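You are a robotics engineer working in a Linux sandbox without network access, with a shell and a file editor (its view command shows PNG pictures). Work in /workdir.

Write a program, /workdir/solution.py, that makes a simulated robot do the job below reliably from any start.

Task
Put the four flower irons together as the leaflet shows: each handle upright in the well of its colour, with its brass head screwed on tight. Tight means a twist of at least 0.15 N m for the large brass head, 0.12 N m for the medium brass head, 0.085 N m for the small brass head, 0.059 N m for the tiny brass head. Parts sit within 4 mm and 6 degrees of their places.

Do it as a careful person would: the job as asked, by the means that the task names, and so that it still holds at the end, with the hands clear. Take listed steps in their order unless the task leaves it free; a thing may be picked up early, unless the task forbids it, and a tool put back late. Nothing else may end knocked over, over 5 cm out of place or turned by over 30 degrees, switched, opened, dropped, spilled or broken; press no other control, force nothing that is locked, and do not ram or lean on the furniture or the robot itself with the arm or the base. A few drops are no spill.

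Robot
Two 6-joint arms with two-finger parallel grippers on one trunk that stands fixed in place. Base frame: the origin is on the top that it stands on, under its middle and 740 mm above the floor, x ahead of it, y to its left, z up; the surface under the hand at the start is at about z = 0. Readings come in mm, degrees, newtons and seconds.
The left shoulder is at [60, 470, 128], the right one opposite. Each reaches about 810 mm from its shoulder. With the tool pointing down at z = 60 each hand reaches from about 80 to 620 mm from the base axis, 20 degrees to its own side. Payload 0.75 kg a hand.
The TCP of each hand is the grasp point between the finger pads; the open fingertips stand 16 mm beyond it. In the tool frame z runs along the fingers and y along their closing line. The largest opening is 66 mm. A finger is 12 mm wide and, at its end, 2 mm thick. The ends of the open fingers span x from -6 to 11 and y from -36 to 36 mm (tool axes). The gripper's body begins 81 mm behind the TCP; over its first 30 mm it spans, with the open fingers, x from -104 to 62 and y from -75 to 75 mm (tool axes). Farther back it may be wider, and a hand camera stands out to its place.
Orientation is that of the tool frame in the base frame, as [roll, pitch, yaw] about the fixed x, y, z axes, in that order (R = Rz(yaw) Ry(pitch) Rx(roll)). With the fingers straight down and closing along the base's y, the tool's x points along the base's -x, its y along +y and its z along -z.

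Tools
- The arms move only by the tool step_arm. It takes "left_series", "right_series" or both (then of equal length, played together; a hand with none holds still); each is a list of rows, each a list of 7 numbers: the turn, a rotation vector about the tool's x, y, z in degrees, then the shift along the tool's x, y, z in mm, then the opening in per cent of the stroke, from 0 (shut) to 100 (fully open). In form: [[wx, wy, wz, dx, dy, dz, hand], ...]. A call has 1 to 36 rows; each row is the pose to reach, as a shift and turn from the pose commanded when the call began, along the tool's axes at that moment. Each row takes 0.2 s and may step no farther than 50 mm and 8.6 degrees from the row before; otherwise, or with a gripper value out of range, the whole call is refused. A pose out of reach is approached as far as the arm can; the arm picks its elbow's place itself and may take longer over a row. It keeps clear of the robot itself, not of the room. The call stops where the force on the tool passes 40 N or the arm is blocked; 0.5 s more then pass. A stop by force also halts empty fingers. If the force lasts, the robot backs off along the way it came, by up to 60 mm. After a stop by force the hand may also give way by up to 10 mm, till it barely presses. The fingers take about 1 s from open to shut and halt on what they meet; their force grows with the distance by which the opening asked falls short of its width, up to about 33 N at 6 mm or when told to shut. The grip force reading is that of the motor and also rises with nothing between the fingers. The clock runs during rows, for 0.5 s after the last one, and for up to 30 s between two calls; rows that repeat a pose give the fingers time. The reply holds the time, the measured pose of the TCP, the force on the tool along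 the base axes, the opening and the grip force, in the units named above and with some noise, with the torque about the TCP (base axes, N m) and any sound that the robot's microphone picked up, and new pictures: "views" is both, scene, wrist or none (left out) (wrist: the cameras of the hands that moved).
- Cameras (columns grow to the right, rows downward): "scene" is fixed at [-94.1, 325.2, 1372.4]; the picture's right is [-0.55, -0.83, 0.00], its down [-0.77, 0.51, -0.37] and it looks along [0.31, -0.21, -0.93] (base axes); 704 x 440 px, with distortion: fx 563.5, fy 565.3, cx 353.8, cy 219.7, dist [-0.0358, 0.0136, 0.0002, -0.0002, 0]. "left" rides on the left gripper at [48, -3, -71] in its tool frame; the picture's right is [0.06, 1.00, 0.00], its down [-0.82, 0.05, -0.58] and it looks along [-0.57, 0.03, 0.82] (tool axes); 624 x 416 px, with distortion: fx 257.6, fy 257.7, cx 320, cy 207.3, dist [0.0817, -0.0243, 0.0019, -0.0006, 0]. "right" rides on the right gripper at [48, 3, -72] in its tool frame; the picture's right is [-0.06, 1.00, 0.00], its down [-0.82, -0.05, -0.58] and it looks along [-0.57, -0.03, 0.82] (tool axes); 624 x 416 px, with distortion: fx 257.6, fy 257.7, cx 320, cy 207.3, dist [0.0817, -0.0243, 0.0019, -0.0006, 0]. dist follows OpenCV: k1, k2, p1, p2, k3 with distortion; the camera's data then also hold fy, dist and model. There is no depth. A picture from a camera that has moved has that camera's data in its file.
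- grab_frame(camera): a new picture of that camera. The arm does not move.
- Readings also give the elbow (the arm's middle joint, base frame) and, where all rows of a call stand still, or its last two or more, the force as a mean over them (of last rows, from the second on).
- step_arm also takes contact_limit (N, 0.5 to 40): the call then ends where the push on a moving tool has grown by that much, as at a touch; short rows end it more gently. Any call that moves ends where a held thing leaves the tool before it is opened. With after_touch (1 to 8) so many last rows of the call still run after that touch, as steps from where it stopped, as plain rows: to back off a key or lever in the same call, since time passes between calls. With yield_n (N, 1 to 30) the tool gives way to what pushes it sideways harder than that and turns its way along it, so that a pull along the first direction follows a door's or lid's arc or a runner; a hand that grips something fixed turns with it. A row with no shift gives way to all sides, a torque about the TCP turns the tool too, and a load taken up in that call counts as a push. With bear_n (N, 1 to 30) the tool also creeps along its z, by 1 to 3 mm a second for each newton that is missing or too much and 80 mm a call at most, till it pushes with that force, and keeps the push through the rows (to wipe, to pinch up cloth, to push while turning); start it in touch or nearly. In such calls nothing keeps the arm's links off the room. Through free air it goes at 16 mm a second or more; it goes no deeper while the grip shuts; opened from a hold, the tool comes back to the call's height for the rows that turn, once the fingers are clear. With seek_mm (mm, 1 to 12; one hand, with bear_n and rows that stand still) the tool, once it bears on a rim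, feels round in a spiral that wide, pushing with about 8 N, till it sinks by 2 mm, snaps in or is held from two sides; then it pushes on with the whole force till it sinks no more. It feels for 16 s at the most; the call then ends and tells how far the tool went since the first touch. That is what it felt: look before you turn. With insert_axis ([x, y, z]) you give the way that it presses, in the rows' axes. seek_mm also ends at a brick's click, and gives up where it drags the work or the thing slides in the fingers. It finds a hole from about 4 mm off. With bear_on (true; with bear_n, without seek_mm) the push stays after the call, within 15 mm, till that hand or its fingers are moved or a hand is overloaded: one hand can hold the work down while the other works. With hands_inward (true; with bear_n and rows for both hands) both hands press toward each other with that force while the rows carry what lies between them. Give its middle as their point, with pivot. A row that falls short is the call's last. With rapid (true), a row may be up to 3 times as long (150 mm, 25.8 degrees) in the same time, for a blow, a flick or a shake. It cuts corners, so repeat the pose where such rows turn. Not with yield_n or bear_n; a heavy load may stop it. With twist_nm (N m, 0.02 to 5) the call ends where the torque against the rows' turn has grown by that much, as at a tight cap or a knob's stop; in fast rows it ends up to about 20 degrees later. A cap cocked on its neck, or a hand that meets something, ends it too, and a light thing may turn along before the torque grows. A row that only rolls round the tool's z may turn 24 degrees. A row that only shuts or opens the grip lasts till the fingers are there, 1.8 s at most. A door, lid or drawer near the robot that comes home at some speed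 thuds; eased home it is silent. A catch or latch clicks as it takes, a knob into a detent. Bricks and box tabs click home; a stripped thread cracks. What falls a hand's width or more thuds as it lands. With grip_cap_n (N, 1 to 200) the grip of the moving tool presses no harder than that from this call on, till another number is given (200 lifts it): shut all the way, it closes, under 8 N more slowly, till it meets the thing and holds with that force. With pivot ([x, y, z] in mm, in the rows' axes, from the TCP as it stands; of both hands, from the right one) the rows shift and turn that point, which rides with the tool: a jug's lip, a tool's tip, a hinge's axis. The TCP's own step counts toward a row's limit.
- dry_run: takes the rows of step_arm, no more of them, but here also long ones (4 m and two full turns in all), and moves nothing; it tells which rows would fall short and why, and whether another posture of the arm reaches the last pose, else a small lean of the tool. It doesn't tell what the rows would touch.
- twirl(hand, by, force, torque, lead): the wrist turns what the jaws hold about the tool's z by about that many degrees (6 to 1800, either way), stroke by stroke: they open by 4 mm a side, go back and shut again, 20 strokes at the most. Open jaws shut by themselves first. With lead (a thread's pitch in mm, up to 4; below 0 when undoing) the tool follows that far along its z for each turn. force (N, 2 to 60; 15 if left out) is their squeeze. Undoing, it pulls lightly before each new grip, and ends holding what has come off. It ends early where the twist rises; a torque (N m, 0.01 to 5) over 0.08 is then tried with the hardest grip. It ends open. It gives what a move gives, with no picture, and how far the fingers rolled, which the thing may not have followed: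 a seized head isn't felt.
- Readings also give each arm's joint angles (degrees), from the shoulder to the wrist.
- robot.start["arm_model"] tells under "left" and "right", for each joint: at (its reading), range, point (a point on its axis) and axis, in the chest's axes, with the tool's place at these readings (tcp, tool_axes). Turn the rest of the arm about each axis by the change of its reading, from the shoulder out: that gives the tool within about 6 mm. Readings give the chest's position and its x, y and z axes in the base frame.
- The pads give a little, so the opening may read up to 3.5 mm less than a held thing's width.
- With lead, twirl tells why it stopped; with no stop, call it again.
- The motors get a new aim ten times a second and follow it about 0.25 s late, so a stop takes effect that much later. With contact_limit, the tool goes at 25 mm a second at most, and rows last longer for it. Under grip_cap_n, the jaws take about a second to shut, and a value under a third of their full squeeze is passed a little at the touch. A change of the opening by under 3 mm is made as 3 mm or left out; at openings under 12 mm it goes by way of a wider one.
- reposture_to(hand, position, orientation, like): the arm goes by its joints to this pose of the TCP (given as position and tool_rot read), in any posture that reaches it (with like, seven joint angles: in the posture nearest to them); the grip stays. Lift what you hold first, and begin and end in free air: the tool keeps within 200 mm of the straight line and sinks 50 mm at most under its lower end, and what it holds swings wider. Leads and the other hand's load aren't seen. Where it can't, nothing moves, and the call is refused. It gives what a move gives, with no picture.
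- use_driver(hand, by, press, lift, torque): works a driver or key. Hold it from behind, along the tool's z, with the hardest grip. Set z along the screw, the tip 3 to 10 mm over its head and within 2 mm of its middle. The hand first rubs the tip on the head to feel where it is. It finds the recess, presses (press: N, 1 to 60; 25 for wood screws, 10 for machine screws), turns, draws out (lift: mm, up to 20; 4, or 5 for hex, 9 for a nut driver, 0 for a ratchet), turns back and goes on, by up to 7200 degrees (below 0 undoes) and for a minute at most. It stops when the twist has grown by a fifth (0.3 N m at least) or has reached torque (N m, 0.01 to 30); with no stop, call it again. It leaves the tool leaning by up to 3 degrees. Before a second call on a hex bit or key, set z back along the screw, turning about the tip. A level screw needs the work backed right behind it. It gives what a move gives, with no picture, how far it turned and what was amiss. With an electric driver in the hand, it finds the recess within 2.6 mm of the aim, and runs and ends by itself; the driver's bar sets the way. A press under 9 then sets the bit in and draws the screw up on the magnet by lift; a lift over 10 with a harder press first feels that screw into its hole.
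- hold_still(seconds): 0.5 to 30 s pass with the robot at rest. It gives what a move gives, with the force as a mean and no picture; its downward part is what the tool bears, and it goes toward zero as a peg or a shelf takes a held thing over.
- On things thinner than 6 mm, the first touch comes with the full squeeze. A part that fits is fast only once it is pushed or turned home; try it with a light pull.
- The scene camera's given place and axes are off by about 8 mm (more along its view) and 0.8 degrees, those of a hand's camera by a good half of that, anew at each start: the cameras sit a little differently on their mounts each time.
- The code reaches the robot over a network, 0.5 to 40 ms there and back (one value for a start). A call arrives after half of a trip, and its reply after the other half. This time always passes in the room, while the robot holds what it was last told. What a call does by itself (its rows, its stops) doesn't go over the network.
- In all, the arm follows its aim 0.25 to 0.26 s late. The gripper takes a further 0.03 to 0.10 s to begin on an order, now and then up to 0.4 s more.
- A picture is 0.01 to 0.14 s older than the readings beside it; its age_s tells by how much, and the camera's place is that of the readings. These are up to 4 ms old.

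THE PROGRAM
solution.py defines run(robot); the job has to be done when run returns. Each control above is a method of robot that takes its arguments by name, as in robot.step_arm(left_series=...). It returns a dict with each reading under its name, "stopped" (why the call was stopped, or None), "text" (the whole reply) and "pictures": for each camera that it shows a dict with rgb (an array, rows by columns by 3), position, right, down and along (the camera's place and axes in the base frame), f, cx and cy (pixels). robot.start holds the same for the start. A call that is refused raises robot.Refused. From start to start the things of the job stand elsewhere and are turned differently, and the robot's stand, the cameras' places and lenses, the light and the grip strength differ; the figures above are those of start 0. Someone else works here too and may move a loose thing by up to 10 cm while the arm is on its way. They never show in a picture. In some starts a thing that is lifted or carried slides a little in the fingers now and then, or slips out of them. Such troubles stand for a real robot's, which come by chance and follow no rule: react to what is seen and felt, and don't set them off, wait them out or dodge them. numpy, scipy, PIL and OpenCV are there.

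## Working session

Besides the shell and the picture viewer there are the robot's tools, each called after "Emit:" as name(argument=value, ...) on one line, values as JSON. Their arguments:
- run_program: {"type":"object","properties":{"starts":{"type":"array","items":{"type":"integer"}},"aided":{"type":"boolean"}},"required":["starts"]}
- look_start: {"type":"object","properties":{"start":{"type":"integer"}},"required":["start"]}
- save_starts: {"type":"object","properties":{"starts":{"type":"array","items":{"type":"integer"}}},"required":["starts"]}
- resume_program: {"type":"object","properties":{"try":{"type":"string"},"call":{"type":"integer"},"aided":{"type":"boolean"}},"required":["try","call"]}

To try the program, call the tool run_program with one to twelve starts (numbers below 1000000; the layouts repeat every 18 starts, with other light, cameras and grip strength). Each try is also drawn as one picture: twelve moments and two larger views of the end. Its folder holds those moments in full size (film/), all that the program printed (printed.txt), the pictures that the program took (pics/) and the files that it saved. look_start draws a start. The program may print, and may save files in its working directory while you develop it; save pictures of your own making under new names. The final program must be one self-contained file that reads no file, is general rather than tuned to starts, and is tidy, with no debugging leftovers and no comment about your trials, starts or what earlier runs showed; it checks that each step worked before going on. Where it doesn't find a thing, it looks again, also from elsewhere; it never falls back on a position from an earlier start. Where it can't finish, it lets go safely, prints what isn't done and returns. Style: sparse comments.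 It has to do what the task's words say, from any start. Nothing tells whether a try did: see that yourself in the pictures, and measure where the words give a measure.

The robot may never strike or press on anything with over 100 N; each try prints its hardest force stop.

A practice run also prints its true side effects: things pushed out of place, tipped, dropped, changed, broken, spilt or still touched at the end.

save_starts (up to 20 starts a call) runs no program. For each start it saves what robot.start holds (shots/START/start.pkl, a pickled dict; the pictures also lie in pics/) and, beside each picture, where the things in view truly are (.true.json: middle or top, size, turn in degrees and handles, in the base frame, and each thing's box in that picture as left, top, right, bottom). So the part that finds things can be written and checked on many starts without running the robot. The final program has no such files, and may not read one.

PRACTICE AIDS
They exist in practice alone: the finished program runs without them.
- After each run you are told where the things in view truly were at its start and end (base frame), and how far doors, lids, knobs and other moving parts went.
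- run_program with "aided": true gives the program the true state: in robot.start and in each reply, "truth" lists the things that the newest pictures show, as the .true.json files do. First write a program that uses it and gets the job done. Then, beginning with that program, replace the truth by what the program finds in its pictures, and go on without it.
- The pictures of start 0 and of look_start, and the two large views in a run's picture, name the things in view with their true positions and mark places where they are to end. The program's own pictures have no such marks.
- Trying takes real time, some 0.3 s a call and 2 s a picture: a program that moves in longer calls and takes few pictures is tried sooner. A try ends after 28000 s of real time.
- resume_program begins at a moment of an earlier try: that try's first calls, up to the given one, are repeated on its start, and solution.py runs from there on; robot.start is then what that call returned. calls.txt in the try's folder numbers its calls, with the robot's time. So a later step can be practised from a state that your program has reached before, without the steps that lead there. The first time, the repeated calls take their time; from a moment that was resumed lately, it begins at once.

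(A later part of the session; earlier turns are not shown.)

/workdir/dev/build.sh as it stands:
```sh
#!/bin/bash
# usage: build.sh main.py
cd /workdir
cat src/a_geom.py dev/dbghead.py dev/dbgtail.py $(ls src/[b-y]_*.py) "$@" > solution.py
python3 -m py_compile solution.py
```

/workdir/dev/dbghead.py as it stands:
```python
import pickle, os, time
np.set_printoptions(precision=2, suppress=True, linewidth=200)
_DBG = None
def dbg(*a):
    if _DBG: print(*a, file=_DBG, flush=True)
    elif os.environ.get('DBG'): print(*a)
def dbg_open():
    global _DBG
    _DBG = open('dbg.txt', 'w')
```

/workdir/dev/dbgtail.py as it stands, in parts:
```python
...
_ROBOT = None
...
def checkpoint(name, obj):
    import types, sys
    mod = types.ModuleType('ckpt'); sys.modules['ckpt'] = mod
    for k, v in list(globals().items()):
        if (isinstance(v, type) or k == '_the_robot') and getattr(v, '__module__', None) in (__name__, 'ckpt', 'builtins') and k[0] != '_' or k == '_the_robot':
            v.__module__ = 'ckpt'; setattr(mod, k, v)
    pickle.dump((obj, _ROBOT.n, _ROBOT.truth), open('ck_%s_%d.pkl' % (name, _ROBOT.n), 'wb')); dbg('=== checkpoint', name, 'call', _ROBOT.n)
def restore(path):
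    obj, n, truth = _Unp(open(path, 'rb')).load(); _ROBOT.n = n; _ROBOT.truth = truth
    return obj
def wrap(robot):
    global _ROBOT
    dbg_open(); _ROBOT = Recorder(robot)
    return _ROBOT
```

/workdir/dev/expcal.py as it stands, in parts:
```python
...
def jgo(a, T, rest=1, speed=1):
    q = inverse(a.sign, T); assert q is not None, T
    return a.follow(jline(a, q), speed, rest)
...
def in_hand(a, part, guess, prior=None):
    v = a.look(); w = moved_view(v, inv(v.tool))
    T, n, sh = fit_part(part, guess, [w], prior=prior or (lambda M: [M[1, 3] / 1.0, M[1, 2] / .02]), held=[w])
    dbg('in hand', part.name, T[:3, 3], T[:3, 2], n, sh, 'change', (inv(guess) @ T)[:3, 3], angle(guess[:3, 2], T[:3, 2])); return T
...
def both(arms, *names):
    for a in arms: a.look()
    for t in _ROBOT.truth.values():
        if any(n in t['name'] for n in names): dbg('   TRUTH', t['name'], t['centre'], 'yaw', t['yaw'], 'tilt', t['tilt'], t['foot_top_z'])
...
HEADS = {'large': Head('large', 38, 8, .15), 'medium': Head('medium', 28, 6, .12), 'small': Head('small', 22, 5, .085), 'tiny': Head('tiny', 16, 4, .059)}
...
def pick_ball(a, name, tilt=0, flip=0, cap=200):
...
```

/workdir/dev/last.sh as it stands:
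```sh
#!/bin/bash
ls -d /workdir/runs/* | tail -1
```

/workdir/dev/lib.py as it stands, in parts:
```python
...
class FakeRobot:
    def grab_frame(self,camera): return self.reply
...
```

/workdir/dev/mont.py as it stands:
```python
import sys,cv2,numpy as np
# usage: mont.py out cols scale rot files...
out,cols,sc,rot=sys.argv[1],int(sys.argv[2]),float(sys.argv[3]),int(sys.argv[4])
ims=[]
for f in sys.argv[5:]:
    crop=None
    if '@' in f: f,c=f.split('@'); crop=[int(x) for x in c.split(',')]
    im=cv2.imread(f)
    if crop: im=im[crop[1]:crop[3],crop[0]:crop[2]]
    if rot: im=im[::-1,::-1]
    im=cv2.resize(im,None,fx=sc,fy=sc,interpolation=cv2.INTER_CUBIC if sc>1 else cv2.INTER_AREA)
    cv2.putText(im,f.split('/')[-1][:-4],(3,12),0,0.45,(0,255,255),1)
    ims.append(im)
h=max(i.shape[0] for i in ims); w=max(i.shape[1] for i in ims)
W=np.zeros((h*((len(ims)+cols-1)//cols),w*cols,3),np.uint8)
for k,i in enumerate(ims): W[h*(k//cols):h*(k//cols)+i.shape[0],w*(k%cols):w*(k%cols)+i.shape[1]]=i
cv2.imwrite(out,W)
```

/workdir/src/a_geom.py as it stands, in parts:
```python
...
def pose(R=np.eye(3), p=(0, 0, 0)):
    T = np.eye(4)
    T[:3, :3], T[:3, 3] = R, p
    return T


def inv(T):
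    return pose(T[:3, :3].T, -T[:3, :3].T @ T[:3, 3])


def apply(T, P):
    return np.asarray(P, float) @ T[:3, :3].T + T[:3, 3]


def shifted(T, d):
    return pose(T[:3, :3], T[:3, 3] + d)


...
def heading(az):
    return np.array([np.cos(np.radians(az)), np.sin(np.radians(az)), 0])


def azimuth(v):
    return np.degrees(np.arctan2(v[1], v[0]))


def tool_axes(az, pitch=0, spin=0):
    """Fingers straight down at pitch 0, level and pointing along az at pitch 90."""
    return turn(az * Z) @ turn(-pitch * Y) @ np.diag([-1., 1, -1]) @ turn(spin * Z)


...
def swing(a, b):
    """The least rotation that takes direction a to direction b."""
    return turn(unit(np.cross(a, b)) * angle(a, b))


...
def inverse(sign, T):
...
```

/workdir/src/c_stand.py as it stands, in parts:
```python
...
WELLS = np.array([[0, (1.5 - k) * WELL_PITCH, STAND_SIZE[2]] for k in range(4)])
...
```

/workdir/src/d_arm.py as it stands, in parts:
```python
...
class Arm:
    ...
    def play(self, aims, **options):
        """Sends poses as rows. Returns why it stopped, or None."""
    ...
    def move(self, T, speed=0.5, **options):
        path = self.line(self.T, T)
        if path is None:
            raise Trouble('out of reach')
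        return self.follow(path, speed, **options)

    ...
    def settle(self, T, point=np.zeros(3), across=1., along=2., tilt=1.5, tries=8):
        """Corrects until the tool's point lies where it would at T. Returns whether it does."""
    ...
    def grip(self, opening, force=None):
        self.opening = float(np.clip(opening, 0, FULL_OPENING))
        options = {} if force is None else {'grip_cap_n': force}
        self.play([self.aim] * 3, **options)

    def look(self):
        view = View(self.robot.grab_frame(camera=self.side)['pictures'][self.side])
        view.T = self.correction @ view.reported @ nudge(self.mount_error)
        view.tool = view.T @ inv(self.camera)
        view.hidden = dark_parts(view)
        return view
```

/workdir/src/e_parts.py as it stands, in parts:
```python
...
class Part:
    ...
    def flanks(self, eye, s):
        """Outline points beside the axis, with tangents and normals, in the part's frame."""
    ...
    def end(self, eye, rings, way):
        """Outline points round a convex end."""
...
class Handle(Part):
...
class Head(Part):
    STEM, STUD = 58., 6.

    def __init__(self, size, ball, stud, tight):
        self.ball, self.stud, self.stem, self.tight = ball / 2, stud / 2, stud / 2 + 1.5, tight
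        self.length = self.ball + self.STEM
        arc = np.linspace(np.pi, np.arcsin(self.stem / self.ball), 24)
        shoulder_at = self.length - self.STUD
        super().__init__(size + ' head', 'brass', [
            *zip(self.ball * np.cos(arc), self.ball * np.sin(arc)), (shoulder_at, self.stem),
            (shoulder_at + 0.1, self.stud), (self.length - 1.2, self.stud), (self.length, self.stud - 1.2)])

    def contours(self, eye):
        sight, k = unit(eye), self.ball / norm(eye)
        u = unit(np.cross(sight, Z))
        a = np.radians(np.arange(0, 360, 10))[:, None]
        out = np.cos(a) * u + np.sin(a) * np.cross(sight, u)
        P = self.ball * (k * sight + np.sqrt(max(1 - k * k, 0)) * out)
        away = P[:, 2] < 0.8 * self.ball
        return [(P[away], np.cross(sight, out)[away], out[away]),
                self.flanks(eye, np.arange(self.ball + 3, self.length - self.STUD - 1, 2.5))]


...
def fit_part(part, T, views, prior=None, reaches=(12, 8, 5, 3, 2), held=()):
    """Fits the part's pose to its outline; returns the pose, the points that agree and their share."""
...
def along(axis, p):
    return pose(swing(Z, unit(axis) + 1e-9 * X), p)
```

View /tmp/a.png

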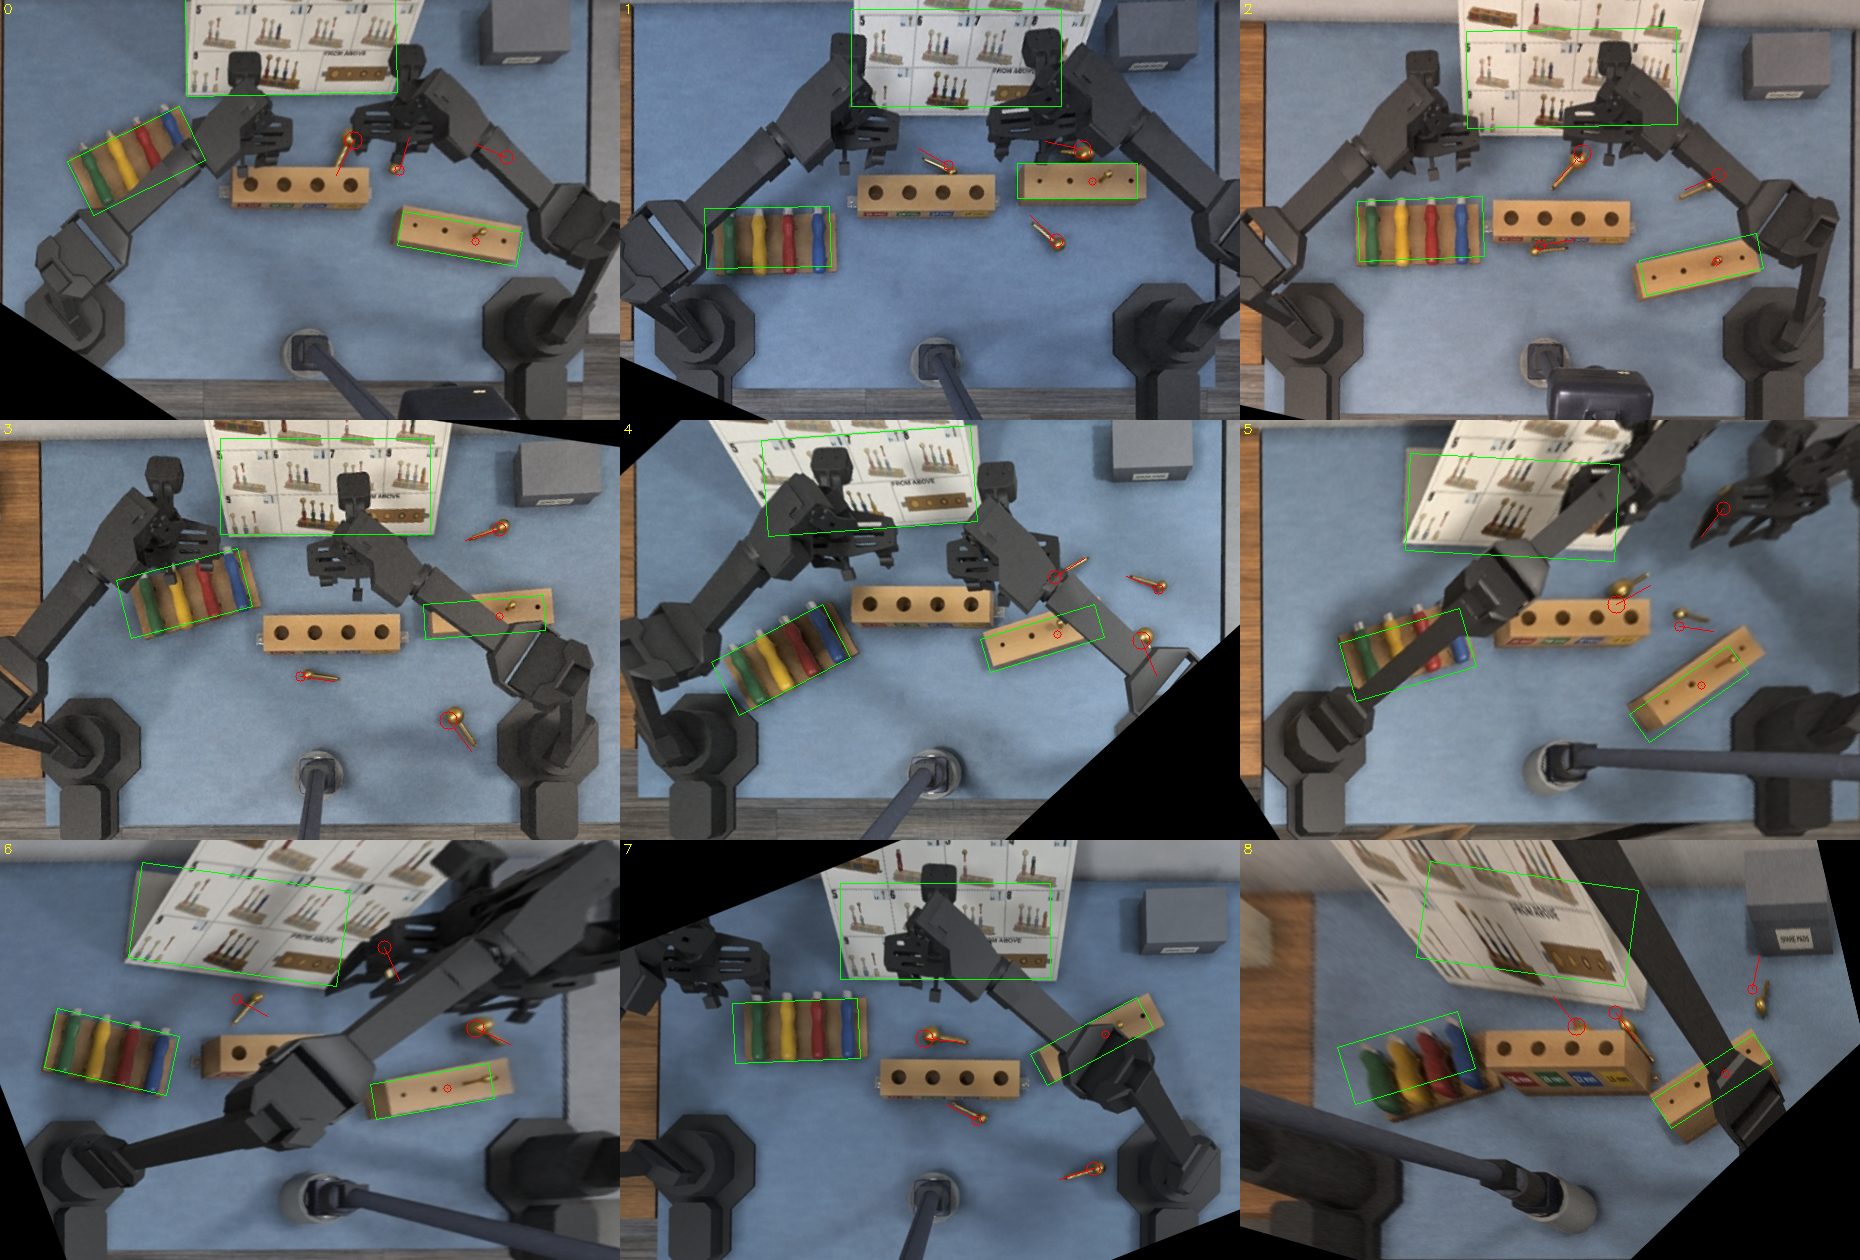

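View /tmp/b.png

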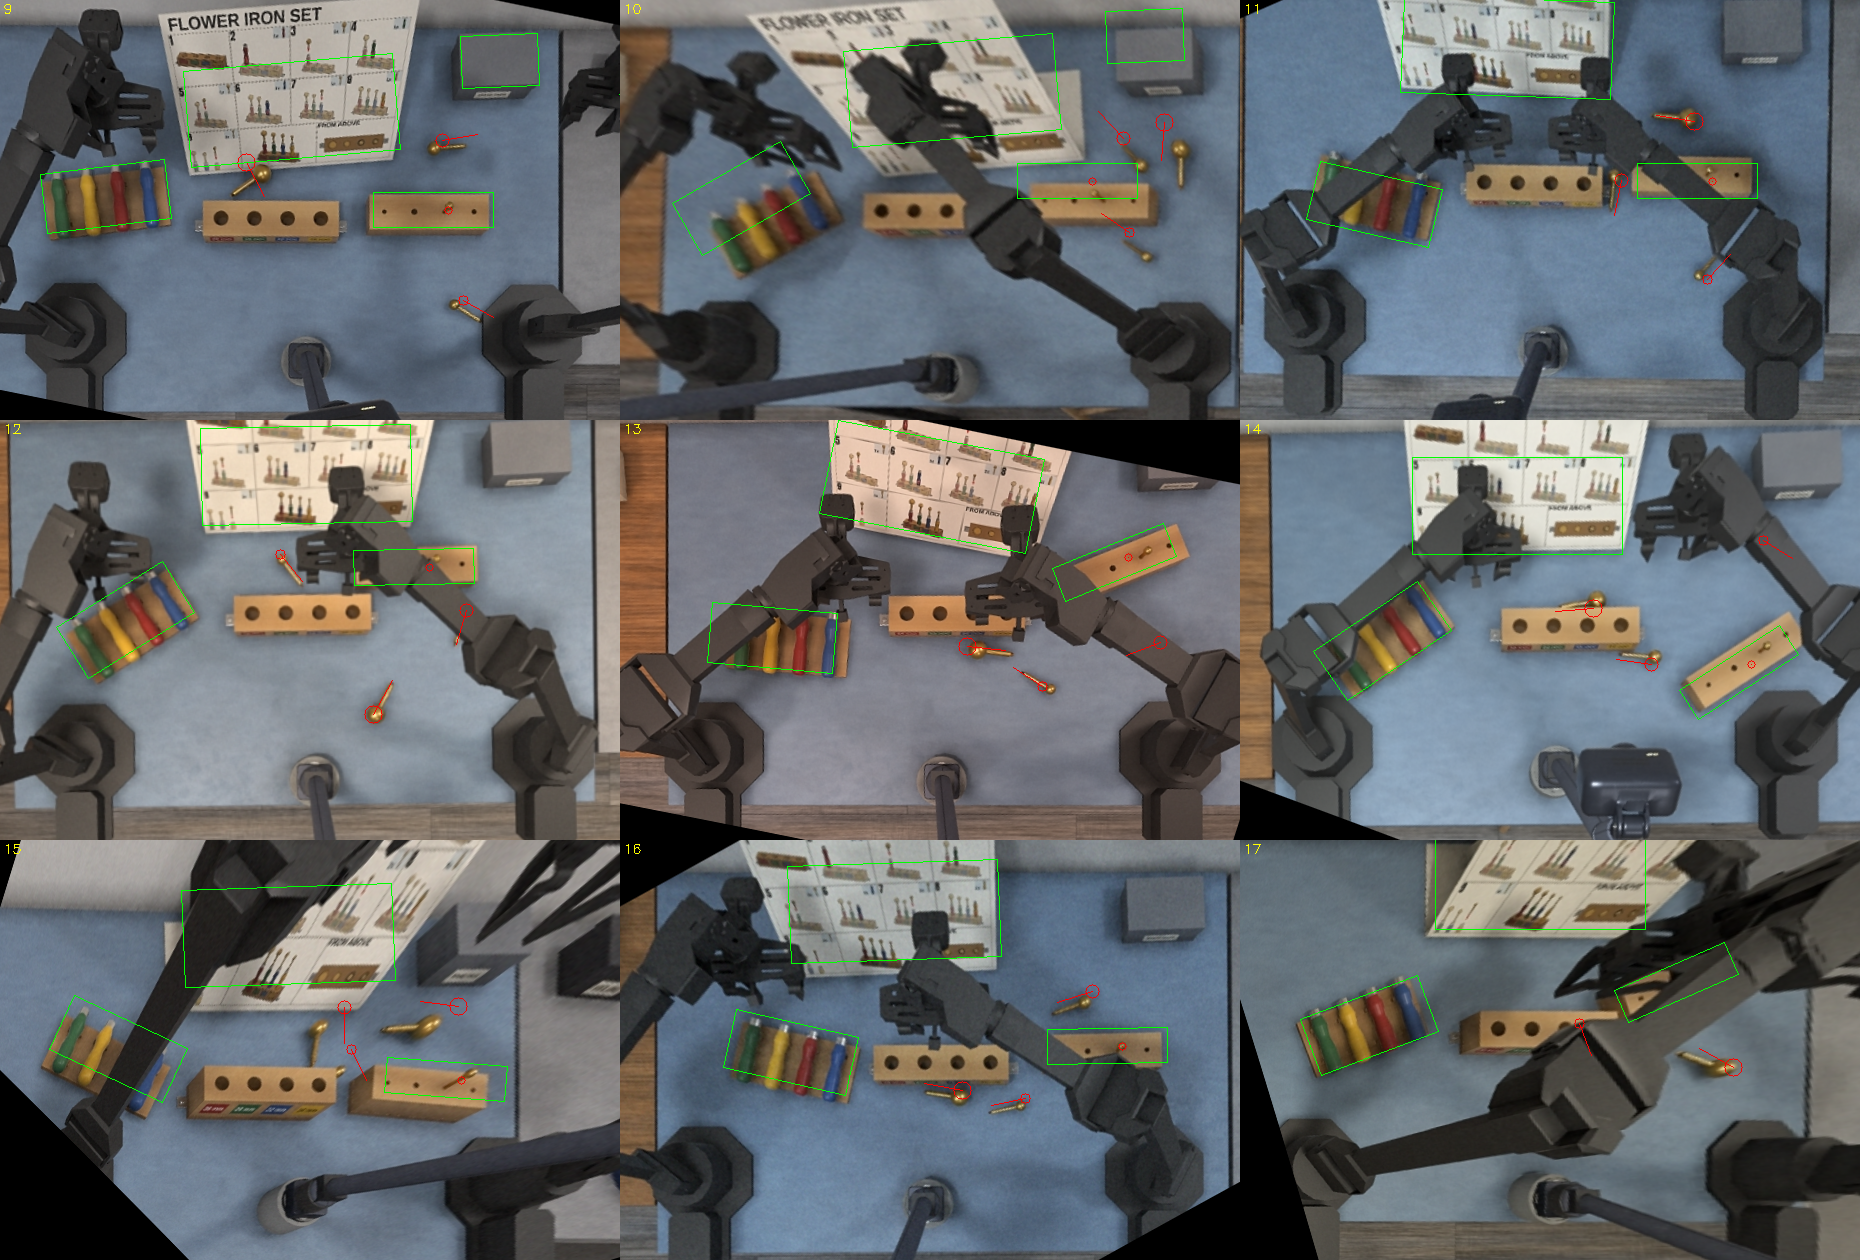

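```bash
cd /workdir && python3 - <<'E'
s=open('src/e_parts.py').read()
s=s.replace("STEM, STUD = 58., 6.","STEM, STUD = 59., 7.")
s=s.replace("""                self.flanks(eye, np.arange(self.ball + 3, self.length - self.STUD - 1, 2.5))]""","""                self.flanks(eye, np.arange(self.ball + 3, self.length - self.STUD - 1, 2.5)),
                self.end(eye, self.profile[-4:], 1)]""")
open('src/e_parts.py','w').write(s)
E
cat >> dev/expcal.py <<'E'
def put_handle(L, stand, k, colour, az=-30, beta=15):
    t = _ROBOT.truth[colour + ' iron handle']; h = Handle(colour); a = heading(t['yaw'] + 90); Th = along(a, np.array(t['centre']) + [5, 0, -2] - 66 * a)
    pad = np.array([2.5, 0, 7])
    def grasp(Th):
        Rg = tool_axes(azimuth(Th[:, 2]), -beta); return pose(Rg, apply(Th, [0, 0, h.WAIST]) - Rg @ pad)
    L.grip(50)
    jgo(L, shifted(grasp(Th), 90 * Z), rest=2); G = grasp(Th); L.move(shifted(G, 25 * Z)); v = L.look()
    Th, n, sh = fit_part(h, Th, [v], prior=lambda M: [M[2, 2] / .01, (M[2, 3] - 21) / .5]); dbg('handle', Th[:3, 3], Th[:3, 2], n, sh)
    G = grasp(Th); L.move(G, .25); L.settle(G, across=2, tries=2)
    L.grip(0); hold = inv(L.T) @ Th
    L.move(shifted(L.T, 120 * Z)); in_hand(L, h, hold)
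    well = apply(stand, WELLS[k])
    def upright(z):
        Rg = tool_axes(az, 90 - beta); Rg = swing(Rg @ hold[:3, 2], Z) @ Rg
        return pose(Rg, well + z * Z - Rg @ hold[:3, 3])
    jgo(L, shifted(upright(70), [0, 100, 0])); L.move(upright(12)); L.settle(upright(8), hold[:3, 3], across=2, tries=3)
    L.move(upright(-20), .25); L.move(upright(-40), .25); L.play([shifted(L.aim, -5 * Z)] * 2); dbg('butt', apply(L.T, hold[:3, 3]) - well)
    return h, hold
E
cat > dev/e7.py <<'E'
def run(robot):
    robot = wrap(robot)
    arms, stand = restore('/workdir/runs/007_start0/ck_cal_24.pkl'); L, R = arms
    robot.grab_frame(camera='scene')
    H, hold = put_handle(L, stand, 1, 'green')
    R.look(); h = HEADS['medium']; g = pick_ball(R, 'medium', 10, 0)
    R.move(shifted(R.T, 100 * Z), .3); R.look()
    top = apply(stand, WELLS[1]) + 92 * Z; tip = apply(g, [0, 0, h.length]); dbg('g', g[:3, 3], g[:3, 2])
    def over(z, az=40):
        Rg = tool_axes(az, 90, 180); Rg = swing(Rg @ g[:3, 2], -Z) @ Rg
        return pose(Rg, top + z * Z - Rg @ tip)
    for az in range(0, 91, 10): dbg(az, inverse(1, over(10, az)))
    R.move(shifted(R.T, 100 * Z)); dbg(R.q)
    jgo(R, shifted(over(30), [0, -250, 0])); R.look()
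    R.move(over(25)); both(arms, 'medium', 'green'); R.move(over(12), .25); both(arms, 'medium', 'green')
    checkpoint('over', (arms, stand, hold, g, top))
E
dev/build.sh dev/expcal.py dev/e7.py
```

```text
(no output)
```

Emit:
resume_program(try="007_start0", call=24, aided=true)

```text
start 0: the program ran to its end; ended at 89 s after 39 calls; force stops 0; side effects: fi handle green is still touched; fi head is still touched; fi head does not stay where it was left; picture: runs/017_start0/film.png
truly, at the start (base frame, mm): red iron handle middle [411.0, 320.0, 22.0], turned -64.0 degrees; green iron handle middle [359.0, 428.0, 22.0], turned -64.0 degrees; blue iron handle middle [437.0, 266.0, 22.0], turned -64.0 degrees; yellow iron handle middle [385.0, 374.0, 22.0], turned -64.0 degrees; large brass head middle [412.0, -74.0, 13.0], turned 155.0 degrees; medium brass head middle [416.0, -367.0, 10.0], turned 67.0 degrees; small brass head middle [407.0, -187.0, 8.0], turned -17.0 degrees; tiny brass head middle [237.0, -330.0, 45.0], turned -100.0 degrees; drilled block middle [242.0, -300.0, 21.0], turned -100.0 degrees; leaflet middle [627.0, 37.0, 133.0], turned -89.0 degrees; handle rest middle [398.0, 347.0, 7.0], turned -64.0 degrees
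truly, at the end (base frame, mm): red iron handle middle [411.0, 320.0, 22.0], turned -64.0 degrees; green iron handle middle [334.0, 52.0, 76.0], turned -106.0 degrees; blue iron handle middle [437.0, 266.0, 22.0], turned -64.0 degrees; yellow iron handle middle [385.0, 374.0, 22.0], turned -64.0 degrees; large brass head middle [412.0, -74.0, 13.0], turned 155.0 degrees; medium brass head middle [330.0, 53.0, 202.0], turned -149.0 degrees; small brass head middle [407.0, -187.0, 8.0], turned -17.0 degrees; leaflet middle [627.0, 37.0, 133.0], turned -89.0 degrees; handle rest middle [398.0, 347.0, 7.0], turned -64.0 degrees; drilled block middle [242.0, -300.0, 21.0], turned -100.0 degrees
```

```bash
cd /workdir && D=$(dev/last.sh); grep -v picture $D/dbg.txt | cut -c1-160 | tail -32; tail -3 $D/printed.txt; python3 dev/mont.py /tmp/a.png 3 1 1 $(ls $D/pics/*.png | grep -v 000_ | tail -6)
```

```text
butt [  0.32  -2.22 -39.21]
   right 3 rows at [ 296.95 -427.77  246.45] lag [-4.49  1.5  -5.44] F [ 0.7  0.2 -0.4] w 50.1 0.0 t 67.3  
   right 11 rows at [ 413.49 -393.94  149.65] lag [-4.89 -1.1  -0.97] F [-4.4 -1.5 -1.6] w 50.1 0.2 t 70.1  
   right 5 rows at [ 413.43 -388.51   82.62] lag [1.37 1.08 3.24] F [0.2 0.2 1.9] w 50.1 0.1 t 71.6  
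head [ 410.76 -394.01    9.55] [ 0.39  0.91 -0.15] 82 1.0
   right 3 rows at [ 410.66 -391.87   38.81] lag [1.05 5.31 4.76] F [ 0.5 -0.3  2.6] w 50.1 0.1 t 72.8  
head [ 410.69 -394.12   10.93] [ 0.39  0.91 -0.15] 157 0.9515151515151515
   right 3 rows at [ 410.47 -393.55   18.22] lag [1.29 5.38 4.53] F [-2.2 -0.2  5.2] w 49.8 0.1 t 74.0  
     settle [ 0.2  -0.44  0.09] [0.33 0.08 0.06]
   right 3 rows at [ 412.06 -394.87   18.13] lag [2.89 4.18 4.43] F [-0.7  0.1  5.5] w 26.0 33.1 t 75.5  {'grip_cap_n': 200}
   right 9 rows at [ 406.87 -398.58  112.6 ] lag [-5.49  1.6  -8.87] F [ 0.9 -0.4 -4.2] w 26.0 33.4 t 77.8  
g [1.14 1.56 7.1 ] [-0.94 -0.    0.33]
0 [ 80.78  38.28  58.52 -71.75  79.1  -86.54]
10 [ 79.85  30.7   71.73 -74.26  67.15 -84.24]
20 [ 78.09  24.55  81.94 -77.86  55.13 -82.88]
30 [ 75.45  19.56  89.88 -82.51  42.78 -81.77]
40 [ 71.91  15.73  95.73 -88.66  29.97 -80.04]
50 [ 67.6   13.19  99.47 -98.88  16.81 -74.83]
60 [  62.79   12.1   101.05 -146.54    4.8   -32.48]
70 [ 57.89  12.53 100.43 106.51  11.92  69.1 ]
80 [53.32 14.45 97.62 91.84 25.11 78.59]
90 [49.42 17.74 92.68 84.73 38.1  80.98]
   right 6 rows at [ 405.87 -401.62  212.66] lag [-3.15 -0.69 -9.44] F [ 1.   0.1 -3.8] w 26.0 32.5 t 79.6  
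[  6.38  -4.24  98.47   8.55  81.57 -60.26]
   right 24 rows at [ 331.07 -196.2   255.36] lag [ 1.37 -1.52 -0.15] F [3.1 4.  0.4] w 26.0 32.5 t 84.9  
   right 13 rows at [331.91  48.52 230.59] lag [-0.18 -4.3  -2.03] F [-0.8 -5.4 -2.6] w 26.0 33.4 t 88.0  
   TRUTH green iron handle [334.0, 52.0, 76.0] yaw -106.0 tilt 0 [10.0, 142.0]
   TRUTH medium brass head [327.0, 50.0, 202.0] yaw -148.0 tilt 2 [158.0, 246.0]
   right 1 rows at [334.7   50.55 230.98] lag [-3.56  1.18  5.47] F [ 0.4 -0.6  2. ] w 26.0 33.2 t 88.8  
   TRUTH green iron handle [334.0, 52.0, 76.0] yaw -106.0 tilt 0 [10.0, 142.0]
   TRUTH medium brass head [330.0, 53.0, 202.0] yaw -149.0 tilt 1 [159.0, 246.0]
=== checkpoint over call 63
```

View /tmp/a.png

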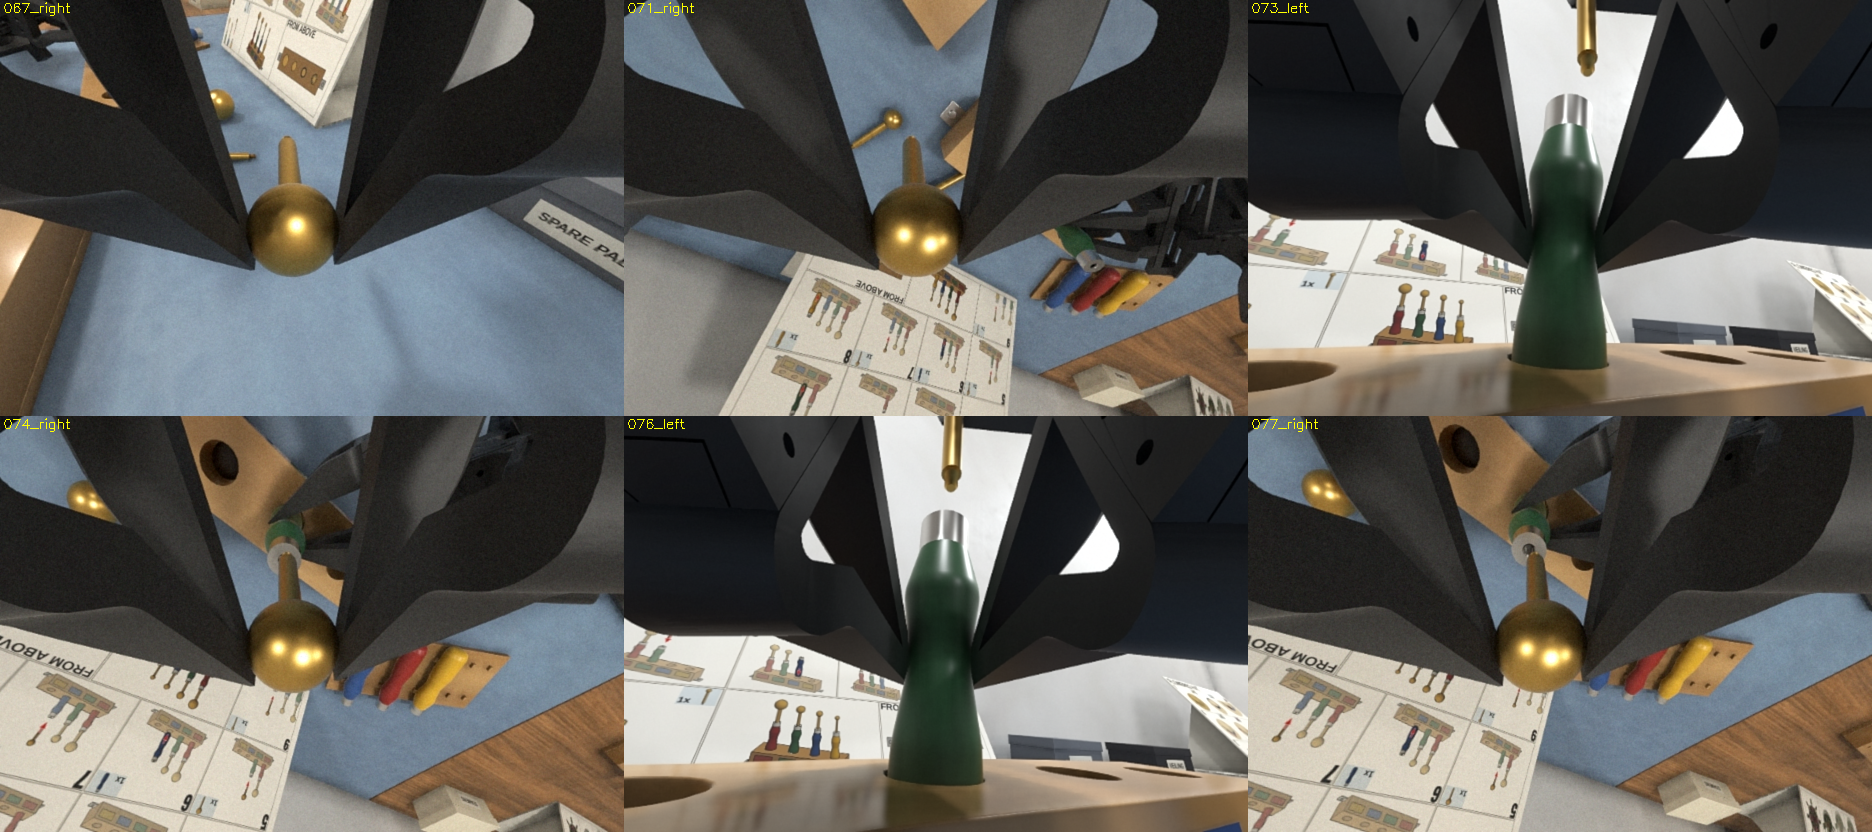

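```bash
cd /workdir && ls && wc -l src/* dev/*.py dev/*.sh && cat src/a_geom.py src/b_view.py
```

```text
__pycache__
dev
pics
runs
shots
solution.py
src
start0
  132 src/a_geom.py
   85 src/b_view.py
  123 src/c_stand.py
  144 src/d_arm.py
  148 src/e_parts.py
   30 dev/base0.py
   48 dev/base1.py
   61 dev/base2.py
   98 dev/calib1.py
   52 dev/calib2.py
   29 dev/cam.py
    9 dev/dbghead.py
   35 dev/dbgtail.py
   22 dev/e1.py
   35 dev/e2.py
   21 dev/e3.py
   12 dev/e4.py
   21 dev/e5.py
   12 dev/e6.py
   16 dev/e7.py
   83 dev/expcal.py
   36 dev/kin.py
   48 dev/lib.py
   17 dev/mont.py
   20 dev/plot.py
    5 dev/build.sh
    2 dev/last.sh
 1344 total
import cv2
import numpy as np
from scipy.optimize import least_squares
from scipy.spatial.transform import Rotation

# Units: mm, degrees, N. Poses are 4 x 4 matrices in the base frame.
X, Y, Z = np.eye(3)


class Trouble(Exception):
    """A step that did not work."""


# ---------------------------------------------------------------- geometry

def norm(v):
    return np.linalg.norm(v, axis=-1)


def unit(v):
    v = np.asarray(v, float)
    return v / np.maximum(norm(v), 1e-12)[..., None]


def turn(v):
    return cv2.Rodrigues(np.radians(np.asarray(v, float)))[0]


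def rotvec(R):
    return Rotation.from_matrix(R).as_rotvec(degrees=True)


def angle(a, b):
    return np.degrees(np.arccos(np.clip(np.sum(unit(a) * unit(b), -1), -1, 1)))


def pose(R=np.eye(3), p=(0, 0, 0)):
    T = np.eye(4)
    T[:3, :3], T[:3, 3] = R, p
    return T


def inv(T):
    return pose(T[:3, :3].T, -T[:3, :3].T @ T[:3, 3])


def apply(T, P):
    return np.asarray(P, float) @ T[:3, :3].T + T[:3, 3]


def shifted(T, d):
    return pose(T[:3, :3], T[:3, 3] + d)


def nudge(v):
    return pose(turn(v[:3]), v[3:6])


def twist(T):
    return np.r_[rotvec(T[:3, :3]), T[:3, 3]]


def heading(az):
    return np.array([np.cos(np.radians(az)), np.sin(np.radians(az)), 0])


def azimuth(v):
    return np.degrees(np.arctan2(v[1], v[0]))


def tool_axes(az, pitch=0, spin=0):
    """Fingers straight down at pitch 0, level and pointing along az at pitch 90."""
    return turn(az * Z) @ turn(-pitch * Y) @ np.diag([-1., 1, -1]) @ turn(spin * Z)


def frame(z, y):
    z = unit(z)
    y = unit(y - z * np.dot(y, z))
    return np.stack([np.cross(y, z), y, z], 1)


def swing(a, b):
    """The least rotation that takes direction a to direction b."""
    return turn(unit(np.cross(a, b)) * angle(a, b))


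def blend(A, B, t):
    w = rotvec(A[:3, :3].T @ B[:3, :3])
    return pose(A[:3, :3] @ turn(w * t), A[:3, 3] + t * (B[:3, 3] - A[:3, 3]))


def jacobian(fun, x, step=1e-2):
    r = fun(x)
    return r, np.stack([(fun(x + step * e) - r) / step for e in np.eye(len(x))], 1)


# -------------------------------------------------------------- kinematics

UPPER_ARM, FOREARM, HAND, ELBOW_OFFSET = 305.94, 300., 200., 11.31
JOINT_LOW = np.array([-175., -104, 2, -175, -105, -175])
JOINT_HIGH = np.array([175., 70, 178, 175, 126, 175])


def shoulder(sign):
    return np.array([60., -470. * sign, 128.])


def links(sign, q):
    """Elbow, wrist and tool pose; sign is 1 for the right arm, -1 for the left."""
    R = turn(sign * q[0] * Z)
    elbow = shoulder(sign) + UPPER_ARM * (R @ turn((q[1] + ELBOW_OFFSET) * Y))[:, 2]
    R = R @ turn((q[1] + q[2]) * Y)
    wrist = elbow + FOREARM * R[:, 2]
    R = R @ turn(sign * q[3] * Z) @ turn(q[4] * Y) @ turn(sign * q[5] * Z)
    return elbow, wrist, pose(R, wrist + HAND * R[:, 2])


def forward(sign, q):
    return links(sign, q)[2]


def inverse(sign, T):
    d = T[:3, 3] - HAND * T[:3, 2] - shoulder(sign)
    span = norm(d)
    if not 100 < span < UPPER_ARM + FOREARM - 0.2:
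        return None
    bend = np.degrees(np.arccos((span ** 2 - UPPER_ARM ** 2 - FOREARM ** 2) / (2 * UPPER_ARM * FOREARM)))
    lean = angle(d, Z) - np.degrees(np.arccos((UPPER_ARM ** 2 + span ** 2 - FOREARM ** 2) / (2 * UPPER_ARM * span)))
    W = (turn(azimuth(d) * Z) @ turn((lean + bend) * Y)).T @ T[:3, :3]
    return np.array([sign * azimuth(d), lean - ELBOW_OFFSET, bend + ELBOW_OFFSET, sign * azimuth(W[:, 2]),
                     angle(W[:, 2], Z), sign * azimuth([-W[2, 0], W[2, 1]])])


# ---------------------------------------------------------------- pictures

class View:
    """A picture with its lens and the camera's pose."""

    def __init__(self, picture):
        self.rgb = np.asarray(picture['rgb'])[..., :3]
        self.smooth = cv2.GaussianBlur(self.rgb.astype(np.float32), (0, 0), 0.7)
        u, _, vt = np.linalg.svd(np.array([picture[k] for k in ('right', 'down', 'along')], float).T)
        self.T = self.reported = pose(u @ vt, picture['position'])
        self.K = np.array([[picture['f'], 0, picture['cx']],
                           [0, picture.get('fy', picture['f']), picture['cy']], [0, 0, 1.]])
        self.dist = np.array(picture.get('dist', np.zeros(5)), float)
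        self.hidden = np.zeros(self.rgb.shape[:2], np.uint8)

    @property
    def eye(self):
        return self.T[:3, 3]

    def project(self, P, T=None):
        """Pixels of points; far outside the picture for points beside or behind the camera."""
        T = self.T if T is None else T
        c = (np.asarray(P, float) - T[:3, 3]) @ T[:3, :3]
        ahead = c[..., 2] > 0.45 * norm(c)
        depth = np.where(ahead, c[..., 2], 1e9)
        x, y = c[..., 0] / depth, c[..., 1] / depth
        r2 = x * x + y * y
        k1, k2, p1, p2, k3 = self.dist
        g = 1 + r2 * (k1 + r2 * (k2 + r2 * k3))
        uv = np.stack([x * g + 2 * p1 * x * y + p2 * (r2 + 2 * x * x),
                       y * g + p1 * (r2 + 2 * y * y) + 2 * p2 * x * y], -1)
        return np.where(ahead[..., None], uv * self.K[[0, 1], [0, 1]] + self.K[:2, 2], -1000.)

    def rays(self, uv):
        uv = np.asarray(uv, float)
        flat = cv2.undistortPointsIter(uv.reshape(-1, 1, 2), self.K, self.dist, None, None, (3, 20, 1e-7))
        d = np.concatenate([flat.reshape(uv.shape), np.ones(uv.shape[:-1] + (1,))], -1)
        return unit(d) @ self.T[:3, :3].T

    def at_height(self, uv, z):
        d = self.rays(uv)
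        return self.eye + d * ((z - self.eye[2]) / np.minimum(d[..., 2], -1e-3))[..., None]

    def sample(self, image, uv, border=0, how=cv2.INTER_LINEAR):
        uv = np.asarray(uv, np.float32)
        grid = uv.reshape(-1, uv.shape[-2], 2)
        out = cv2.remap(image, grid[..., 0], grid[..., 1], how, borderValue=(border,) * 4)
        return out.reshape(uv.shape[:-1] + image.shape[2:])

    def blind(self, uv):
        return self.sample(self.hidden, uv, 1, cv2.INTER_NEAREST) > 0

    def profiles(self, P, tangent, outward, reach, T=None):
        """Colours along short lines across the model's edges at the points P."""
        uv = self.project(P, T)
        t = unit(self.project(P + 0.1 * tangent, T) - uv)
        n = np.stack([t[:, 1], -t[:, 0]], 1)
        n *= np.sign(np.sum((self.project(P + 0.1 * outward, T) - uv) * n, 1))[:, None]
        steps = np.arange(-reach - 1, reach + 1.01, 0.5)
        line = uv[:, None] + steps[:, None] * n[:, None]
        return uv, n, steps, self.sample(self.smooth, line, how=cv2.INTER_CUBIC), ~self.blind(line).any(1)


def peaks(strength, steps):
    """Place and height of each row's highest inner peak."""
    inner = strength[:, 1:-1]
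    top = (inner >= strength[:, :-2]) & (inner >= strength[:, 2:])
    i = np.where(top, inner, -1e9).argmax(1) + 1
    a, b, c = (strength[np.arange(len(i)), i + k] for k in (-1, 0, 1))
    shift = np.clip(0.5 * (a - c) / np.minimum(a - 2 * b + c, -1e-6), -0.5, 0.5)
    return steps[i] + shift * (steps[1] - steps[0]), np.where(top.any(1), b, 0)


def dark_parts(view):
    """The black robot parts in a picture."""
    f = cv2.GaussianBlur(view.smooth, (0, 0), 1.0)
    v = f.max(-1)
    dark = (v < 0.36 * np.percentile(v, 80)) & (abs(f[..., 0] - f[..., 2]) < 15)
    dark = cv2.morphologyEx(dark.astype(np.uint8), cv2.MORPH_OPEN, np.ones((5, 5), np.uint8))
    _, labels, stats, _ = cv2.connectedComponentsWithStats(dark)
    large = stats[:, 4] > 3000
    large[0] = False
    return cv2.dilate(large[labels].astype(np.uint8), np.ones((9, 9), np.uint8))
```

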